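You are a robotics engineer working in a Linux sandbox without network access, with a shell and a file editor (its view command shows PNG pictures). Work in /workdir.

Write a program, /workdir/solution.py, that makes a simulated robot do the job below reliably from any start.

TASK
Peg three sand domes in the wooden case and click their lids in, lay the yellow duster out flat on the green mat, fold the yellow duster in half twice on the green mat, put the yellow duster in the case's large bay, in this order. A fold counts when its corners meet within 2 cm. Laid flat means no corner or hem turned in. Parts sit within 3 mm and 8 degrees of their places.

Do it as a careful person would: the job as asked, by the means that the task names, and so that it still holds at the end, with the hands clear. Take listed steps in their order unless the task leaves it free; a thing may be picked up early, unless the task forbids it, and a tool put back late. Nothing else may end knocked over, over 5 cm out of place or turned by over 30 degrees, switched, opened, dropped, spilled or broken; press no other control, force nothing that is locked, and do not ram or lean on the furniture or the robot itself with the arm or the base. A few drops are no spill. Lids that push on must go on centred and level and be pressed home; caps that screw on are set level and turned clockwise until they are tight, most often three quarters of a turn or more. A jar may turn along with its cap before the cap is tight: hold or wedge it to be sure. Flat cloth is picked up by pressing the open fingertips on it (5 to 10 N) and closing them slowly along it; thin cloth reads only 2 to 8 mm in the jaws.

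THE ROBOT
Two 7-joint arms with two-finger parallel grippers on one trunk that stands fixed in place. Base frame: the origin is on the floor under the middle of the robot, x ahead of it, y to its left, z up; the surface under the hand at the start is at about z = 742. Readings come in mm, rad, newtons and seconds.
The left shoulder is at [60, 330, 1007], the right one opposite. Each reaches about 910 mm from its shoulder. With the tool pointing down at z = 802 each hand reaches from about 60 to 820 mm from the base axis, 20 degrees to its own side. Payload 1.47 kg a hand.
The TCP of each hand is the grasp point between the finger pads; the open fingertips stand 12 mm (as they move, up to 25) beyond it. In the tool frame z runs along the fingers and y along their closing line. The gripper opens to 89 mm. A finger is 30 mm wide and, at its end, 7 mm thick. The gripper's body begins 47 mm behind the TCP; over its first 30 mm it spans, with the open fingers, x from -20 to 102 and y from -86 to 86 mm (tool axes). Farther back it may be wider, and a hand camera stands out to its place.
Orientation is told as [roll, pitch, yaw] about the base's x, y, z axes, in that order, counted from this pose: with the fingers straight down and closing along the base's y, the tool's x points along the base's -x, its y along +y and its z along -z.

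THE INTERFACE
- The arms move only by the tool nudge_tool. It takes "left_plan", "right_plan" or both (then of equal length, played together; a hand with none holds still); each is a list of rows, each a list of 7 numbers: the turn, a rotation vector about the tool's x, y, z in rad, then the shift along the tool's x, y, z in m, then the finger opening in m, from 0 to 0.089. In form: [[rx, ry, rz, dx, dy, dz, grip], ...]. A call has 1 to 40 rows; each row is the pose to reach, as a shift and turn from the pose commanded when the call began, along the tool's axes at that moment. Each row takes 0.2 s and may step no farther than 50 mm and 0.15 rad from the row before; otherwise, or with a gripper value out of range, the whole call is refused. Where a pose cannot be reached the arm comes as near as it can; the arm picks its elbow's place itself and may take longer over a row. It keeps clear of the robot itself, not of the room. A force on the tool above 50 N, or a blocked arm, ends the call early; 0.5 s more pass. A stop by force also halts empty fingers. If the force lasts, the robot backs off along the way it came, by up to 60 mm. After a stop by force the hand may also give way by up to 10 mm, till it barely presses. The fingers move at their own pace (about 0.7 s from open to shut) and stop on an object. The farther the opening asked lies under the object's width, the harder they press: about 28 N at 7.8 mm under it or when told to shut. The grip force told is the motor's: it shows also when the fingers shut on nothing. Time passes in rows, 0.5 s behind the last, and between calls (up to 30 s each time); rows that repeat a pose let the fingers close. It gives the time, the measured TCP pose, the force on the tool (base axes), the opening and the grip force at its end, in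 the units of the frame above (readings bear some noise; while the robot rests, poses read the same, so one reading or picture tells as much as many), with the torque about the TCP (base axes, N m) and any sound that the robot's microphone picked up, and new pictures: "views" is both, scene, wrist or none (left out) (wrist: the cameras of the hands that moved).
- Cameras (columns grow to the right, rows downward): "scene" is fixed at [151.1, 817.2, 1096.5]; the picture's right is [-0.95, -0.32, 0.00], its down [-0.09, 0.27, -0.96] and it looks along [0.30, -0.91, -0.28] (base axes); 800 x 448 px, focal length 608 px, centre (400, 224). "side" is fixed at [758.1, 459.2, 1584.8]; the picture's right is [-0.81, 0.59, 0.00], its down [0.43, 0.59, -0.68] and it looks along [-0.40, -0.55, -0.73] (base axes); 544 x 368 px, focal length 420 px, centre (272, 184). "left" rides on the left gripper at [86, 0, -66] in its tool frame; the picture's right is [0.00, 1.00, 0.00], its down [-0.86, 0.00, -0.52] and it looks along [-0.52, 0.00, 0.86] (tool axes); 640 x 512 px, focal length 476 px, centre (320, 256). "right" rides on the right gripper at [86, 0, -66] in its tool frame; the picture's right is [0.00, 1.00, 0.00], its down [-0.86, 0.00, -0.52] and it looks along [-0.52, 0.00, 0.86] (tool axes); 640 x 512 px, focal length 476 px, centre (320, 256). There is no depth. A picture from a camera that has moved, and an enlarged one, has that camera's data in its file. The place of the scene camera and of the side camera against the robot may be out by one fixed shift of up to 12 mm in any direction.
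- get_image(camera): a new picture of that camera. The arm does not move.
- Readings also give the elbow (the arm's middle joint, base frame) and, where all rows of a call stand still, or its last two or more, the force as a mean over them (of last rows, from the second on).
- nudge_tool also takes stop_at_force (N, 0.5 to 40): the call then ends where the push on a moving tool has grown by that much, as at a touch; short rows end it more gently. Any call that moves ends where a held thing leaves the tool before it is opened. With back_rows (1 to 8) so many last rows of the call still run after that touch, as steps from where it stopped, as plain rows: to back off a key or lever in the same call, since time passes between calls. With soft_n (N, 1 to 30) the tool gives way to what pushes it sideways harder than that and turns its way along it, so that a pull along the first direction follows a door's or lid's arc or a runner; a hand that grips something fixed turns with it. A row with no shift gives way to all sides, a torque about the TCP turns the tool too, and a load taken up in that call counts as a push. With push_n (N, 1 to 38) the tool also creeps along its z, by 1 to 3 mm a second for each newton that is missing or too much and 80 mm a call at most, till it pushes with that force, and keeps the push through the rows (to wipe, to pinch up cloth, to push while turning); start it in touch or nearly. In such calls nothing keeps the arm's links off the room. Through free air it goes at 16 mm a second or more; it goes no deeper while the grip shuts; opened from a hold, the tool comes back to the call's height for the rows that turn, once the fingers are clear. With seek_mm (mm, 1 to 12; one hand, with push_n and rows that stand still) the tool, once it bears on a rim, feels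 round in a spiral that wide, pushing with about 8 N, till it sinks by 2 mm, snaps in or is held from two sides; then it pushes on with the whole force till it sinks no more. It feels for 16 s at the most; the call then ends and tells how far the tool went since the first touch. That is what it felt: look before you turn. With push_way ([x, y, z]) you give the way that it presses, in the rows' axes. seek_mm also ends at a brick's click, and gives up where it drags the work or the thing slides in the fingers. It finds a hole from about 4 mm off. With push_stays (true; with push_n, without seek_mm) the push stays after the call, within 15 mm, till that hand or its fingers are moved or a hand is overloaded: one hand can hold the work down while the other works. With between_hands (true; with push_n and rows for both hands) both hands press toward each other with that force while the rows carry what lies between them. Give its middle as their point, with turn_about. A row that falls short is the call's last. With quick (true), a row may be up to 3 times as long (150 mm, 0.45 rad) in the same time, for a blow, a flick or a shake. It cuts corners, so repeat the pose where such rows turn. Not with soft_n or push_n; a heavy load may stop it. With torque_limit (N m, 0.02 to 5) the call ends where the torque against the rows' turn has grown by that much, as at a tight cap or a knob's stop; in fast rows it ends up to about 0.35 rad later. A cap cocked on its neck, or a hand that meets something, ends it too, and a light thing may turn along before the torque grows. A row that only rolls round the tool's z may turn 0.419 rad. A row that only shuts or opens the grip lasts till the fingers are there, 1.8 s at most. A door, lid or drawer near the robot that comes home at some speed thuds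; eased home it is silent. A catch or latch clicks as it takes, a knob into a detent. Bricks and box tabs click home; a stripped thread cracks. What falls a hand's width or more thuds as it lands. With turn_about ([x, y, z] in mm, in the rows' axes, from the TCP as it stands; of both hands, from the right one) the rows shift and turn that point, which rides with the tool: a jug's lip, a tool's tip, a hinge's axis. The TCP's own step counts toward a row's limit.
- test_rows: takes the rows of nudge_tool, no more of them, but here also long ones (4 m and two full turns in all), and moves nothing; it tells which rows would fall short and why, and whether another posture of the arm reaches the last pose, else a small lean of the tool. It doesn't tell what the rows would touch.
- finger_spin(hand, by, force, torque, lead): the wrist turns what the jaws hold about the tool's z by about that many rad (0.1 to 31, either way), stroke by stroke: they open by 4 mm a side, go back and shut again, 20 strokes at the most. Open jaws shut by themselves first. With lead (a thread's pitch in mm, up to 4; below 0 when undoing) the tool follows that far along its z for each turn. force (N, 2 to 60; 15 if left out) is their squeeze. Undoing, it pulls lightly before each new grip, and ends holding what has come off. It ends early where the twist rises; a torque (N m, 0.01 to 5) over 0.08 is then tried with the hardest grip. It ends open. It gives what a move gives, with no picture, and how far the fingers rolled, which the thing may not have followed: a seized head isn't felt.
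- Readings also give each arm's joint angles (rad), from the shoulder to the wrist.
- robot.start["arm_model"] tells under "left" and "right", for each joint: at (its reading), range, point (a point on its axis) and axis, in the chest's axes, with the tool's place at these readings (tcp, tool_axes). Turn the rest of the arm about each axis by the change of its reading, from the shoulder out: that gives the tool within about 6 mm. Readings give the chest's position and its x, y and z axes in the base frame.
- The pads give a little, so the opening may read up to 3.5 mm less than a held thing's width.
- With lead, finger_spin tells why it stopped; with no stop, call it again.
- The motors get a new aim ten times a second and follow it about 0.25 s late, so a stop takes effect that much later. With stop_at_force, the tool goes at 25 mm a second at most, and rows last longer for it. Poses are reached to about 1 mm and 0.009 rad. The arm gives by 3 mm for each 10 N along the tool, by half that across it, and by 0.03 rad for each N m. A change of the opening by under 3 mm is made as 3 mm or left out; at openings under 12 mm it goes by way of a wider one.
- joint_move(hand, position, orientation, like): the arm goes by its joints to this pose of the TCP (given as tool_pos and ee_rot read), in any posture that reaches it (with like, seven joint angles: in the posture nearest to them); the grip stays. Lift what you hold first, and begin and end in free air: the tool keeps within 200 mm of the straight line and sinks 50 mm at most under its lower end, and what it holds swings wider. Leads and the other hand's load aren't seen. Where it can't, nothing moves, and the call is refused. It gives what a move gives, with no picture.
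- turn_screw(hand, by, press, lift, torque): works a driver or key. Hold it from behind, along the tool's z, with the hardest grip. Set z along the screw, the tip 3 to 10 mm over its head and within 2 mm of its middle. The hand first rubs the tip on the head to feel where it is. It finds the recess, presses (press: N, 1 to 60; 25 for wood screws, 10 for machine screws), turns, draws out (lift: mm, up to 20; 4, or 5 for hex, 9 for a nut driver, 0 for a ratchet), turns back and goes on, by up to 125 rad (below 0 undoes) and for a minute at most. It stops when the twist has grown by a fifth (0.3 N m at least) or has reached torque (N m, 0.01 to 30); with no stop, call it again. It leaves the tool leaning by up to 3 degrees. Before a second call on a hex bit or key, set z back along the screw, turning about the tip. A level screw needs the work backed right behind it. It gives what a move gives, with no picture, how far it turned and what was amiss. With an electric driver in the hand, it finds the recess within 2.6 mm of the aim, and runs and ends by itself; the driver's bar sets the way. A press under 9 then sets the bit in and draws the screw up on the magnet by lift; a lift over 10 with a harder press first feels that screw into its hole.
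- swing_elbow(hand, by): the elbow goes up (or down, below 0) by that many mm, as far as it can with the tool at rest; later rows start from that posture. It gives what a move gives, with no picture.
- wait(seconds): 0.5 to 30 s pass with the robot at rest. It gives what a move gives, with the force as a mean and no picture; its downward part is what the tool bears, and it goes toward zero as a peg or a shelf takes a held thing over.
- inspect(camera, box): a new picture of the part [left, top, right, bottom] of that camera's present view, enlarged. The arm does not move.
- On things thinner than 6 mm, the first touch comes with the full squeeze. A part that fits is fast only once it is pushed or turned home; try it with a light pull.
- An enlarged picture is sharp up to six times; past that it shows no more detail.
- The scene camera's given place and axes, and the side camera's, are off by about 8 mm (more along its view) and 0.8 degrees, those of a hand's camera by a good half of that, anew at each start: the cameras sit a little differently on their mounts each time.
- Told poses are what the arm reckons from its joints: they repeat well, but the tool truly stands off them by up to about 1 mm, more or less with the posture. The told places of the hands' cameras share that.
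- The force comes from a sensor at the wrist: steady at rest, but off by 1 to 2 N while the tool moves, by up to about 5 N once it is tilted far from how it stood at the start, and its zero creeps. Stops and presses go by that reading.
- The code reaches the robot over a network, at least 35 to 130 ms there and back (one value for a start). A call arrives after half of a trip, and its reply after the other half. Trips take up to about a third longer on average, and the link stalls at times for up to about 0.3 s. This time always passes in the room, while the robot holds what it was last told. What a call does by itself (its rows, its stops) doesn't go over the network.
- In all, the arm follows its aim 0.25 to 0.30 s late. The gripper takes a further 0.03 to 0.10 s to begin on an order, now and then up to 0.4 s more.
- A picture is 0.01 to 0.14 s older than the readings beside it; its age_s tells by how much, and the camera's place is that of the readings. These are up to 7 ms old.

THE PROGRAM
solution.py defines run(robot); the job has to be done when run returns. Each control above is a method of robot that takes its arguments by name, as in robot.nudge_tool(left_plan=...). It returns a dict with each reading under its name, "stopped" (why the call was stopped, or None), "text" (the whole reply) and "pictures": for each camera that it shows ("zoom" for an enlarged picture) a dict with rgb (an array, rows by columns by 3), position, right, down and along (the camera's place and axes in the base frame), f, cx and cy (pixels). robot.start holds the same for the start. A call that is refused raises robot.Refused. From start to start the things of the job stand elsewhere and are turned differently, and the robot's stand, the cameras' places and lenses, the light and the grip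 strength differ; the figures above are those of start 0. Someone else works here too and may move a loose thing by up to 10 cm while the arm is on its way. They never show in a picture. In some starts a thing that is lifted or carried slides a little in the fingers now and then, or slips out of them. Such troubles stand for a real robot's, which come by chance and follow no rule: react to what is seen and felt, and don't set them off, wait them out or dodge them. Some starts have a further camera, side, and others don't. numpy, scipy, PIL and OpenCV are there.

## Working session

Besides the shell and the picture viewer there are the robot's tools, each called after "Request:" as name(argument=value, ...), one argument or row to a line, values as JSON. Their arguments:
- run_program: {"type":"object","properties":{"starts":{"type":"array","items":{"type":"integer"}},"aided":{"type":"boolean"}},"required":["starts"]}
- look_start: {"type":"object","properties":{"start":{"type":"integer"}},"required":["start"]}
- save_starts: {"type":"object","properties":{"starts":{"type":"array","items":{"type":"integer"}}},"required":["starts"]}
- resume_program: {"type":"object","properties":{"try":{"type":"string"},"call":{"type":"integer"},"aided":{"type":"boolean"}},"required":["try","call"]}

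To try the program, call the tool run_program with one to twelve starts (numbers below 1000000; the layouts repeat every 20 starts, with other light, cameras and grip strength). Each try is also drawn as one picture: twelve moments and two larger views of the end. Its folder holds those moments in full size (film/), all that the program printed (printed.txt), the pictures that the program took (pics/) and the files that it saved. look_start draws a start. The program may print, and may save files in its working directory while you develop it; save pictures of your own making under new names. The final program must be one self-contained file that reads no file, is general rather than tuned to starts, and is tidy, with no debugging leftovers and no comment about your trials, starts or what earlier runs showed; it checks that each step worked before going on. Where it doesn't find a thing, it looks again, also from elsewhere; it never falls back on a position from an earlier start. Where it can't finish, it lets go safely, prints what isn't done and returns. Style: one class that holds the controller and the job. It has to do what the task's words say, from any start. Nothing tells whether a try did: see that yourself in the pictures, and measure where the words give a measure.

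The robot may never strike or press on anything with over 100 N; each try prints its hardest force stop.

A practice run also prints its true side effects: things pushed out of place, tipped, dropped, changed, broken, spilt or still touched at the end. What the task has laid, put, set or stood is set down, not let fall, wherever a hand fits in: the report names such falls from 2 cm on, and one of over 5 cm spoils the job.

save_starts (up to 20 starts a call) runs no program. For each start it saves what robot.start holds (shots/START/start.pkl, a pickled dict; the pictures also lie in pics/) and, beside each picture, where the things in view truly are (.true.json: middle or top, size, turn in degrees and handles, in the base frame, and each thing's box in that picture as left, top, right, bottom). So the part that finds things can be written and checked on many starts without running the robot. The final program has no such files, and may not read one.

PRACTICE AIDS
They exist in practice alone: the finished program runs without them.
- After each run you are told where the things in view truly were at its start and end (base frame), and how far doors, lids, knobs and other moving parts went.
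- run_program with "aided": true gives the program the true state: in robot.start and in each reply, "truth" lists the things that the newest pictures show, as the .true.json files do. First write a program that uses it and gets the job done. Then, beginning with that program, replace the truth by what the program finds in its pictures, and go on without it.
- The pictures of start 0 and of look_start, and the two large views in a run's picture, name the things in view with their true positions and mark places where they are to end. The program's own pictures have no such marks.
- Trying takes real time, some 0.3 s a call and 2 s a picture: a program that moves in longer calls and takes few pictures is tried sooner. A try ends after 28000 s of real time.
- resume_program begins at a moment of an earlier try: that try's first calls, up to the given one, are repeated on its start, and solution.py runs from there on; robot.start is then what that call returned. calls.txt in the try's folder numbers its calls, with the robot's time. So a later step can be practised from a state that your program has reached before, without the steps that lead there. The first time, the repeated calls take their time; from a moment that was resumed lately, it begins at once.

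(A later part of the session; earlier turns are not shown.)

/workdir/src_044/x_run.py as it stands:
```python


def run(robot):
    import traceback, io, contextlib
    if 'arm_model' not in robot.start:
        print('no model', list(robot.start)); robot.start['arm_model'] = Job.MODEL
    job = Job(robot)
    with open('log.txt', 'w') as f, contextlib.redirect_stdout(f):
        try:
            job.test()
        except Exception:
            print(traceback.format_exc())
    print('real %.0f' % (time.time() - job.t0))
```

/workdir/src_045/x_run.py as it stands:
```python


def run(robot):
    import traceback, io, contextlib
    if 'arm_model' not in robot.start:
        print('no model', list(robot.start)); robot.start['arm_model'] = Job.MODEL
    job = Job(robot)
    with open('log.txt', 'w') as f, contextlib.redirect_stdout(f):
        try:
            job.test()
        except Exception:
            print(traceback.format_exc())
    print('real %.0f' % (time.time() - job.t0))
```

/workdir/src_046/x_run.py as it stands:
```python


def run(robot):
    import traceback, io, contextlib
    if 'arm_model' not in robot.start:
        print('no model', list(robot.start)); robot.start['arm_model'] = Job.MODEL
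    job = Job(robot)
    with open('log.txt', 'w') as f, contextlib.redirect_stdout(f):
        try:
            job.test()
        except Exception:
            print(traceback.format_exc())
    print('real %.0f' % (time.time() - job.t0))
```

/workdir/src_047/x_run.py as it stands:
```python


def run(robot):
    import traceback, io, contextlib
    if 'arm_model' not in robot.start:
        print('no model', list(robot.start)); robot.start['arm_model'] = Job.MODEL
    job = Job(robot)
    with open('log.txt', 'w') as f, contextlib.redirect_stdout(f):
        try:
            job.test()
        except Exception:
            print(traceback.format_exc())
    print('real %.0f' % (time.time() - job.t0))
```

```bash
cd /workdir; ls; wc -l src/*.py; cat tools/build.sh; cat tools/ed.py
```

```text
base.py
cloth1.py
exp1.py
exp2.py
exp3.py
exp4.py
exp5.py
pics
runs
shots
solution.py
src
src_043
src_044
src_045
src_046
src_047
start0
tmp
tools
   149 src/a_head.py
    26 src/a_solid.py
     3 src/b_job.py
   290 src/b_motion.py
   116 src/c_fit.py
   143 src/c_vision.py
   192 src/d_0survey.py
   331 src/d_1parts.py
   520 src/e_cloth.py
   325 src/e_fold.py
    22 src/x_cloth.py
    88 src/x_flip.py
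    26 src/x_fold.py
    16 src/x_full.py
    52 src/x_grip.py
    18 src/x_parts.py
    47 src/x_pinch.py
    13 src/x_run.py
     8 src/x_scoop.py
     7 src/x_stroke.py
    42 src/x_survey.py
    31 src/x_touch.py
     2 src/y_state.py
    88 src/z_debug.py
  2555 total
#!/bin/bash
# build.sh experiment-file
cd /workdir/src; cat a_head.py a_solid.py b_job.py b_motion.py c_vision.py c_fit.py $(ls d_*.py 2>/dev/null) $(ls e_*.py) z_debug.py y_state.py $1 x_run.py > ../solution.py; python3 -c "import ast;ast.parse(open('/workdir/solution.py').read())"
grep -oE "^    def \w+" ../solution.py | sort | uniq -d | sed 's/^/DUPLICATE/'
import re
def sub(f,a,b):
    f='/workdir/src/'+f; s=open(f).read(); assert s.count(a)==1,(f,a,s.count(a)); open(f,'w').write(s.replace(a,b))
def meth(f,name,new):
    f='/workdir/src/'+f; s=open(f).read()
    m=re.search(r'(    @staticmethod\n)?    def '+name+r'\(.*?(?=\n    def |\n    @static|\n    # ---|\Z)',s,re.S); assert m,name
    open(f,'w').write(s[:m.start()]+new.strip('\n')+'\n'+s[m.end():] if new else s[:m.start()]+s[m.end()+1:])
```

```bash
cd /workdir; cat src_046/e_fold.py
```

```text
    # ------------------------------------------------------------------ the duster: folding and stowing

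    @staticmethod
    def corner_of(outline, guess, onward, outward, within=(55, 55)):
        """The corner of an outline near guess that points these two ways; None if it has none there."""
        points = (outline - guess) @ np.stack([onward, outward], 1)
        points = points[(abs(points) < within).all(1)]
        if len(points) < 15:
            return None
        back = points[points.sum(1).argmax()] - points
        edges = [points[(back[:, 1 - k] > 10) & (back[:, 1 - k] < 38) & (back[:, k] < 9), k] for k in (0, 1)]
        return guess + np.percentile(edges[0], 80) * onward + np.percentile(edges[1], 80) * outward if min(map(len, edges)) > 3 else None

    def outline_seen(self, hand, name=None):
        """Where a hand's camera sees the duster border on the mat, taking it to lie flat."""
        pic = self.picture(hand, name)
        mask = self.duster_mask(pic)
        if mask is None:
            return np.zeros((0, 2))
        red, _, _ = self.tints(pic)
        beside_mat = cv2.dilate(((red < 0.15) & (mask == 0)).astype(np.uint8), np.ones((9, 9), np.uint8))
        pixels = np.concatenate(cv2.findContours(mask, cv2.RETR_EXTERNAL, cv2.CHAIN_APPROX_NONE)[0])[:, 0]
        pixels = pixels[(pixels > 1).all(1) & (pixels < np.array(mask.shape[::-1]) - 2).all(1) & (beside_mat[pixels[:, 1], pixels[:, 0]] > 0)]
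        return on_plane(pic, pixels, TABLE + 2)[:, :2]

    def hem_of(self, square, way, leftward=(-1, 1)):
        """The side of the duster that faces this way, with each hand's corner of it."""
        k = int(np.argmax((square.corners + np.roll(square.corners, -1, 0)) @ way))
        ends = np.roll(square.corners, -k, 0)[:2]
        inward = perp(unit(ends[1] - ends[0]))
        hem = SimpleNamespace(inward=inward, across=perp(inward) * np.sign(perp(inward) @ leftward),
                              length=square.sides[1 - k % 2::2].mean(), corners={})
        for h, end in zip(HANDS, sorted(ends, key=lambda end: -end @ hem.across)):
            corner = self.corner_of(square.line, end, -inward, SIGN[h] * hem.across)
            hem.corners[h] = end if corner is None else corner
        hem.breadth = norm(hem.corners['left'] - hem.corners['right'])
        return hem

    def pose_at(self, hand, point, attitude, opening=0):
        """The pose, or array of poses, with the holding end of the fingertips at point, and no part of them lower."""
        axes, end = axes_of(attitude), self.end[hand]
        rise = PAD / 2 * (abs(axes[..., 2, :1]) + end * axes[..., 2, :1]) + (opening / 2 + 7) * abs(axes[..., 2, 1:2])
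        return SimpleNamespace(place=point - axes @ [end * PAD / 2, 0, tip_length(opening)] + UP * rise, attitude=attitude)

    def facing(self, hand, place, way, bias=0.0):
        """The yaw that turns the fingertips' holding ends this way, or the nearest that the wrist allows."""
        easy = self.easy_yaw(hand, place)
        return easy + np.clip(bias + wrap(bearing(-self.end[hand] * way) - easy - bias), -2.75, 2.75)

    def astride(self, hand, corner, into, depth, opening, bias):
        """The most upright pose with a fingertip on either side of a corner, their holding ends lowest."""
        yaw = self.facing(hand, corner, into, bias)
        attitudes = np.c_[np.full(13, yaw), np.outer(np.linspace(0.08, 0.68, 13), self.end[hand] * heading(yaw))]
        places = self.pose_at(hand, at(corner + into * depth, TABLE), attitudes, opening).place
        lack = self.misfit(hand, places, attitudes)
        k = np.argmin(lack + np.arange(13))
        self.log('astride', hand, np.round(attitudes[k], 2), round(lack[k]))  #dbg
        if lack[k] > 12:
            raise Trouble('a corner is out of reach')
        return SimpleNamespace(place=places[k], attitude=attitudes[k])

    def leanings(self, hand, points, yaw, lean, level=False):
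        """The attitudes nearest to a lean in which a hand passes through points, their costs, and the arm at
        each point. Level, both fingertips stay at one height."""
        leans = np.outer(np.arange(-16, 17) * 0.05, heading(yaw)) if level else LEANS[::2]
        attitudes = np.c_[np.full(len(leans), yaw), leans]
        poses = self.pose_at(hand, np.tile(points, (len(attitudes), 1)), np.repeat(attitudes, len(points), 0))
        lack = self.misfit(hand, poses.place, poses.attitude).reshape(len(attitudes), -1).max(1)
        cost = ((leans - lean) ** 2).sum(1) + lack / 15 + 3 * (lack > 15)
        best = np.argsort(cost)[:150]
        return attitudes[best], cost[best], [self.arm(hand, poses.place[best * len(points) + k], attitudes[best]).balls for k in range(len(points))]

    def stance(self, points, yaws, lean=0.0, level=False):
        """The poses in which both hands pass through their points, leaning apart as nearly so much as they can,
        clear of each other and the room."""
        across = unit((points['left'][-1] - points['right'][-1])[:2])
        (left, left_cost, left_arms), (right, right_cost, right_arms) = (
            self.leanings(h, points[h], yaws[h], -SIGN[h] * across * lean, level) for h in HANDS)
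        gap = np.min(list(map(self.gaps_between, left_arms, right_arms)), 0)
        cost = left_cost[:, None] + right_cost + np.maximum(18 - gap, 0) / 20 + 3 * (gap < 0)
        i, k = np.unravel_index(cost.argmin(), cost.shape)
        self.log('stance cost %.2f gap %.0f' % (cost[i, k], gap[i, k]), np.round([left[i], right[k]], 2).tolist())  #dbg
        if cost[i, k] > 3:
            raise Trouble('the duster is out of reach')
        return {h: [self.pose_at(h, point, attitude) for point in points[h]] for h, attitude in zip(HANDS, (left[i], right[k]))}

    @staticmethod
    def abreast(corners, inward, inset, stations):
        """Both hands' points, inset from two corners, at stations given as (how far inward, how high)."""
        across = unit(corners['left'] - corners['right'])
        return {h: np.array([at(corners[h] - SIGN[h] * across * inset + inward * u, z) for u, z in stations]) for h in HANDS}

    def carry_cloth(self, ways, **options):
        self.play({h: [(pose.place, pose.attitude, None) for pose in way] for h, way in ways.items()}, **options)
        if not all(self.holds(h) for h in ways):
            raise Trouble('the duster slipped')

    def first_fold(self, square):
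        """Hangs the duster by its left hem, lays its lower half out to the right and brings that hem back over it,
        aiming at the corners that the hands see there."""
        hem, held, inset, self.end = self.hem_of(square, np.array([0, 1.0])), 16, 50, dict.fromkeys(HANDS, 0)
        spots = {h: self.spot(hem.corners[h] + hem.inward * held - SIGN[h] * hem.across * 30, bearing(hem.inward),
                              -SIGN[h] * hem.across, neat=True) for h in HANDS}
        inward, across = np.array([0, -1.0]), np.array([-1.0, 0])
        origin = np.array([self.near_x + 35, self.left_y - 45])
        start = {'left': origin, 'right': origin - across * hem.breadth}
        half, hang = hem.length / 2, TABLE + hem.length - 60

        def stance(corners, inward, stations, level=False, inset=inset):
            yaws = {h: self.easy_yaw(h, corners[h]) + wrap(bearing(inward) - self.easy_yaw(h, corners[h])) for h in HANDS}
            return self.stance(self.abreast(corners, inward, inset, stations), yaws, level=level)

        taking = stance(hem.corners, hem.inward, [(held, TABLE)], True, 30)
        legs = [stance(start, inward, stations) for stations in (
            [(-10, hang - 120), (-75, hang + 12)], [(-75, hang + 2), (20, hang - 16), (80, hang - 32)],
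            [(145, hang - 75), (half + 30, TABLE + half - 50), (half - 30, TABLE + 0.58 * half)], [(held + 60, TABLE + 48)])]
        if self.mode['film']: self.true_corners('before')  #dbg
        self.pinch(spots, {h: [self.pose_at(h, at(spots[h].xy, TABLE), taking[h][0].attitude, spots[h].opening)]
                           + [leg[h][-1] for leg in legs] for h in HANDS}, tries=1)
        for _ in range(2):
            for leg, hold in zip(legs, (3, 0, 0, 1)):
                self.carry_cloth(leg, step=30, hold=hold)
            outlines = {h: self.outline_seen(h, 'corner') for h in HANDS}
            goal = {h: self.corner_of(outlines[h], start[h] + inward * 30, -inward, SIGN[h] * across, (90, 45)) for h in HANDS}
            self.log('corners', np.round(origin), round(hem.breadth), goal)  #dbg
            self.true_corners('look')  #dbg
            if all(corner is not None for corner in goal.values()):
                line = goal['left'] - goal['right']
                if abs(norm(line) - hem.breadth) < 14 and abs(line @ inward) < 25 and (goal['left'] - origin) @ inward < 85:
                    break
            self.log('RELAY')  #dbg
        else:
            raise Trouble('the lower corners do not lie out')
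        inward, inset = perp(unit(line)), inset + (norm(line) - hem.breadth) / 2
        self.carry_cloth(stance(goal, inward, [(held + 4, TABLE + 28), (held, TABLE + 23)], True, inset), step=14, hold=1)
        self.say('end', HANDS)  #dbg
        self.true_corners('end')  #dbg
        self.release(spots)
        self.true_corners('released'); self.gaps('released')  #dbg
        self.travel({'left': self.rest_pose('left')}, 860)
        for h in HANDS[::-1]:
            self.iron('right', goal[h], SIGN[h] * unit(line) - 0.35 * inward, 70)

    def smooth_first_fold(self, size):
        """Strokes out what rucks the first fold has left; gives the outline."""
        for attempt in range(4):
            square = self.folded(self.find_duster('fold1'), size, 'fold1')
            if not len(square.rucks):
                return square
            if attempt < 3:
                hem = self.hem_of(square, np.array([0, 1.0]))
                back = np.percentile((square.rucks - hem.corners['left']) @ hem.inward, (60, 25, 50)[attempt])
                ways = self.plan_strokes(np.array([hem.corners[h] + hem.inward * np.clip(back, 18, 110) for h in HANDS]), 80, 72, -8)
                if ways:
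                    self.stroke(ways, True)
        raise Trouble('the first fold stays rucked')

    def take_corners(self, hem, legs, turn=0.0):
        """Squeezes all layers of a hem's corners up between the fingers, one hand after the other, standing so that
        they can follow these legs and turn outward by so much."""
        self.travel({'right': self.rest_pose('right')}, 860)
        for h in HANDS:
            corner, into = hem.corners[h], unit(hem.inward - SIGN[h] * hem.across)
            for depth, opening in ((self.mode['deep'], 2 * self.mode['deep'] + 26), (31, 88), (35, 88)):
                pose = self.astride(h, corner, into, depth, opening, -SIGN[h] * turn / 2)
                if h == 'right':
                    self.make_way(pose)
                self.hover({h: opening}, {h: [pose] + [leg[h][-1] for leg in legs]}, 35)
                seen = self.corner_of(self.outline_seen(h, 'astride'), corner, -hem.inward, SIGN[h] * hem.across, (40, 40))
                self.log('corner', h, depth, opening, np.round(corner), None if seen is None else np.round(seen))  #dbg
                if seen is not None:
                    pose.place, corner = pose.place + at(seen - corner, 0), seen
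                self.gather({h: pose}, {h: opening}, {h: at(into, 0) * 0.35}, 8)
                self.true_corners('pinched'); self.zoom(h, self.fingertip(h), 50, 'pinched')  #dbg
                if self.read(h, 'width') > 1.6:
                    break
                self.log('MISS astride', h, self.read(h, 'width'))  #dbg
            else:
                raise Trouble('a corner was missed')

    def make_way(self, pose):
        """Gives the hem some slack, and leans the left hand away until the right one has room at this pose."""
        away = unit((self.fingertip('left') - pose.place)[:2])
        point = self.fingertip('left') + axes_of(self.attitude['left'])[:, 0] * self.end['left'] * PAD / 2 - at(away * 10, 8)
        attitudes, costs, (arms,) = self.leanings('left', point[None], self.attitude['left'][0], -away * 0.3)
        gaps = self.gaps_between(arms, self.arm('right', pose.place[None], pose.attitude[None]).balls)[:, 0]
        k = np.argmin(costs + np.maximum(30 - gaps, 0) / 30)
        self.log('way', np.round(attitudes[k], 2), round(gaps[k]))  #dbg
        self.carry_cloth({'left': [self.pose_at('left', point, attitudes[k])]})

    def set_free(self, hem, stroke):
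        """Opens the hands, draws them outward over the corners by stroke, and lifts them."""
        self.say('end', HANDS)  #dbg
        self.true_corners('end')  #dbg
        if self.mode['film']: [self.zoom(h, self.fingertip(h), 60, 'end') for h in HANDS]  #dbg
        self.play({h: [(self.place[h] + UP * 13 * abs(axes_of(self.attitude[h])[2, 1]), None, 26)] for h in HANDS}, hold=3)
        if self.mode['film']: self.true_corners('open')  #dbg
        ways = {h: [self.place[h] + at((SIGN[h] * hem.across - 0.25 * hem.inward) * stroke, z) for z in (0, 45)] for h in HANDS}
        for k, step in enumerate((12, 25)):
            self.play({h: [(*self.free_pose(h, ways[h][k], self.attitude[h]), None)] for h in HANDS}, step=step)
        self.true_corners('freed'); self.gaps('freed')  #dbg

    def second_fold(self, square):
        """Lifts the near end over onto the far one, aiming at the corners that the hands see there. The hands lean
        apart and turn outward by half a turn, so that the corners point onward again."""
        hem, far = (self.hem_of(square, np.array([way, 0.0])) for way in (-1, 1))
        held, slack, self.end = 25, 0.0, {'left': -1, 'right': 1}
        half, arm = hem.length / 2, hem.length / 2 - held
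        route = [(-half - 0.8 * arm, 0.45 * arm, 36, 0.2, 0.45), (-half - 0.35 * arm, 0.8 * arm, 38, 0.45, 0.7),
                 (-half + 0.15 * arm, 0.85 * arm, 41, 0.7, 0.9), (-half + 0.6 * arm, 0.62 * arm, 41, 1, 0.9),
                 (-held - 8, 42, 41, 1, 0.9), (-held, 16, 41, 1, 0.9)]

        def stance(u, height, inset, turned, lean):
            points = self.abreast(far.corners, hem.inward, inset + slack, [(u, TABLE + height)])
            yaws = {h: self.facing(h, points[h][0], heading(bearing(hem.inward) + SIGN[h] * np.pi * (turned - 0.25)),
                                   SIGN[h] * np.pi * (turned - 0.5)) for h in HANDS}
            return self.stance(points, yaws, lean)

        self.take_corners(hem, [stance(*station) for station in route], np.pi)
        for k, station in enumerate(route):
            if k == 4:
                outline = self.outline_seen('left', 'corner')
                for h in HANDS:
                    seen = self.corner_of(outline, far.corners[h], -far.inward, SIGN[h] * far.across, (40, 35))
                    self.log('far', h, np.round(far.corners[h]), seen)  #dbg
                    far.corners[h] = far.corners[h] if seen is None else seen
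            self.carry_cloth(stance(*station), step=25 if k < 4 else 14, hold=1)
            pull = (self.read('right', 'wrist_force') - self.read('left', 'wrist_force'))[:2] @ hem.across / 2
            self.log('pull', round(pull, 1), round(slack, 1), [float(self.read(h, 'width')) for h in HANDS])  #dbg
            slack += 0.6 * max(pull - 2.5, 0)
        self.set_free(far, 45)

    def press_on(self, hand, points, yaws, opening, cant=0.0):
        """Presses a hand's fingertips on the folded duster at the first point; gives its poses at all."""
        self.end = {hand: 0}
        way = [self.pose_at(hand, point, self.leanings(hand, point[None], yaw, 0.0, True)[0][0] + cant, opening)
               for point, yaw in zip(points, yaws)]
        self.hover({hand: opening}, {hand: way}, 50)
        self.play({hand: [(way[0].place + UP * 12, way[0].attitude, None)]}, step=20)
        self.press([hand], 4)
        self.say('press', [hand])  #dbg
        return way

    def slide(self, square):
        """Slides the folded duster to the side of the large bay."""
        inward, goal = self.hem_of(square, np.array([-1.0, 0])).inward, placed([BAY_OFFSET, -CASE_HALF[1] - 138], self.case)
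        far = self.shoulder['left'][0] + np.sqrt(max(675 ** 2 - (self.shoulder['left'][1] - goal[1] - SIDE / 4) ** 2, 0))
        goal[0] = max(min(goal[0], far - SIDE / 4), self.near_x + 65)
        turn, easy = wrap(self.case[2] - bearing(inward)), self.easy_yaw('right', goal)
        yaw = easy + wrap(bearing(inward) - easy, np.pi / 2)
        start, end = self.press_on('right', [at(xy, TABLE) for xy in (square.centre, goal)], (yaw, yaw + turn), 80)
        self.play({'right': [(self.place['right'] + end.place - start.place, end.attitude, None)]}, step=11, hold=1, push_n=4)
        self.say('slid', ['right'])  #dbg
        self.lift(['right'], 50)

    def iron(self, hand, corner, out, length=62):
        """Flattens a corner that has been pinched: of two fingertips on the duster, the inner one holds it down while
        the outer one strokes out to the corner."""
        out, easy, floor = unit(out), self.easy_yaw(hand, corner), min(self.ground(corner - unit(out) * 60, 0), CASE_FLOOR)
        self.press_on(hand, [at(corner - out * (length + 14), floor)], [easy + wrap(bearing(perp(out)) - easy, np.pi)], 12,
                      np.r_[0, out * (self.mode['cant'] if floor == TABLE else 0.025)])
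        self.work_fingers({hand: 12 + length}, {hand: at(out, 0) * length / 2}, 4)
        self.say('ironed', [hand])  #dbg
        self.lift([hand], 45)
        self.true_corners('ironed'); self.gaps('ironed'); self.zoom(hand, at(corner, TABLE), 55, 'ironed')  #dbg

    def iron_corners(self, square, hand, sides):
        """Irons these corners of the twice folded duster's far side."""
        hem = self.hem_of(square, np.array([1.0, 0]))
        for side in sides:
            self.iron(hand, hem.corners[side], SIGN[side] * hem.across - hem.inward)

    def stow(self, square):
        """Takes the folded duster by both ends of its open side and draws it over the rim into the large bay."""
        ahead = heading(self.case[2])
        hem, held, inset = self.hem_of(square, perp(ahead), ahead), 30, 43
        self.end = dict.fromkeys(HANDS, -1)
        bay = SimpleNamespace(inward=-perp(ahead), across=ahead, corners={
            h: placed([BAY_OFFSET + SIGN[h] * hem.breadth / 2, hem.length / 2 + 2], self.case) for h in HANDS})

        def stance(side, stations):
            points = self.abreast(side.corners, side.inward, inset, stations)
            return self.stance(points, {h: self.facing(h, points[h][-1], side.inward - SIGN[h] * side.across) for h in HANDS}, 0.2)

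        height = TABLE + self.mode['height']
        legs = [stance(hem, [(held - 6, TABLE + 45)]), stance(bay, [(hem.length + 45, height)]), stance(bay, [(held + 55, height)]),
                stance(bay, [(held + 12, CASE_FLOOR + 36), (held, CASE_FLOOR + 18)])]
        self.true_corners('before')  #dbg
        self.take_corners(hem, legs)
        for leg in legs:
            self.carry_cloth(leg, step=14)
            self.say('leg', HANDS); self.true_corners('leg'); self.gaps('leg'); self.peek((self.fingertip('right') + self.fingertip('left')) / 2 - [0, 40, 20], 130, 'leg')  #dbg
        self.set_free(bay, 8)

    def folded(self, shape, size, name):
        """The outline of the folded duster, if it has this size (along x, along y); layers that do not meet would
        make it larger."""
        square = shape and self.square_of(shape)
        if square is None:
            raise Trouble('the duster is not folded square')
        along_x = int(abs(unit(square.corners[1] - square.corners[0])[0]) < 0.7)
        over = np.array([square.sides[along_x::2], square.sides[1 - along_x::2]]) - np.array(size)[:, None]
        self.log('FOLDED', name, np.round(size), 'over', np.round(over).tolist(), 'wavy', round(square.wavy), 'blunt', np.round(square.blunt).tolist(), 'skew', round(square.skew), 'rucks', len(square.rucks)); self.gaps(name)  #dbg
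        if name in ('fold1', 'fold2', 'bay', 'bay0'): [self.zoom(HANDS[name[:3] != 'bay'], at(c, TABLE), 45, 'z' + name) for c in square.corners if norm(np.array(self.thing('yellow duster')['own_corners'])[:, :2] - c).min() < 40]  #dbg
        if over.max() > 35 or over.min() < -35 or square.wavy > 35:
            raise Trouble("the duster's corners do not meet")
        return square

    def duster_in_bay(self, size, name='bay'):
        middle = placed([BAY_OFFSET, 0], self.case)
        self.travel({'left': (*self.view_pose('left', at(middle, TABLE), 400, -1.5 * np.pi), 89), 'right': self.rest_pose('right')}, 860)
        pic = self.picture('left', name)
        self.case = self.refine_box(pic, CASE_HALF, CASE_TOP, self.case)
        square = self.folded(self.duster_shape(pic, CASE_FLOOR + 6), size, name)
        self.log('in bay', np.round(abs(local(square.line, self.case) - [BAY_OFFSET, 0]).max(0)))  #dbg
        if abs(local(square.line, self.case) - [BAY_OFFSET, 0]).max() > BAY_HALF + 3:
            raise Trouble('the duster hangs over the rim of the bay')
        return square

    def put_duster_away(self):
        """Lays the duster flat, folds it twice and stows it; where a step goes wrong, it begins anew."""
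        for _ in range(self.mode['attempts']):
            try:
                square = self.flatten(self.hints)
                self.hints = [(unit([way, 1]), 0.7) for way in (-0.8, 0.8)]
                self.log('FLAT')  #dbg
                size = DUSTER[::1 if self.hem_of(square, np.array([0, 1.0])).breadth < SIDE else -1]
                self.first_fold(square)
                self.second_fold(self.smooth_first_fold(size / [1, 2]))
                self.look_over()
                self.slide(self.folded(self.find_duster('raw'), size / 2, 'raw'))
                self.iron_corners(self.folded(self.find_duster('slid'), size / 2, 'slid'), 'right', HANDS)
                self.stow(self.folded(self.find_duster('fold2'), size / 2, 'fold2'))
                self.iron_corners(self.duster_in_bay(size / 2, 'bay0'), 'left', ['left'])
                self.duster_in_bay(size / 2)
                return True
            except Trouble as trouble:
                self.log('TROUBLE!', trouble)  #dbg
                self.let_go()
        return False
```

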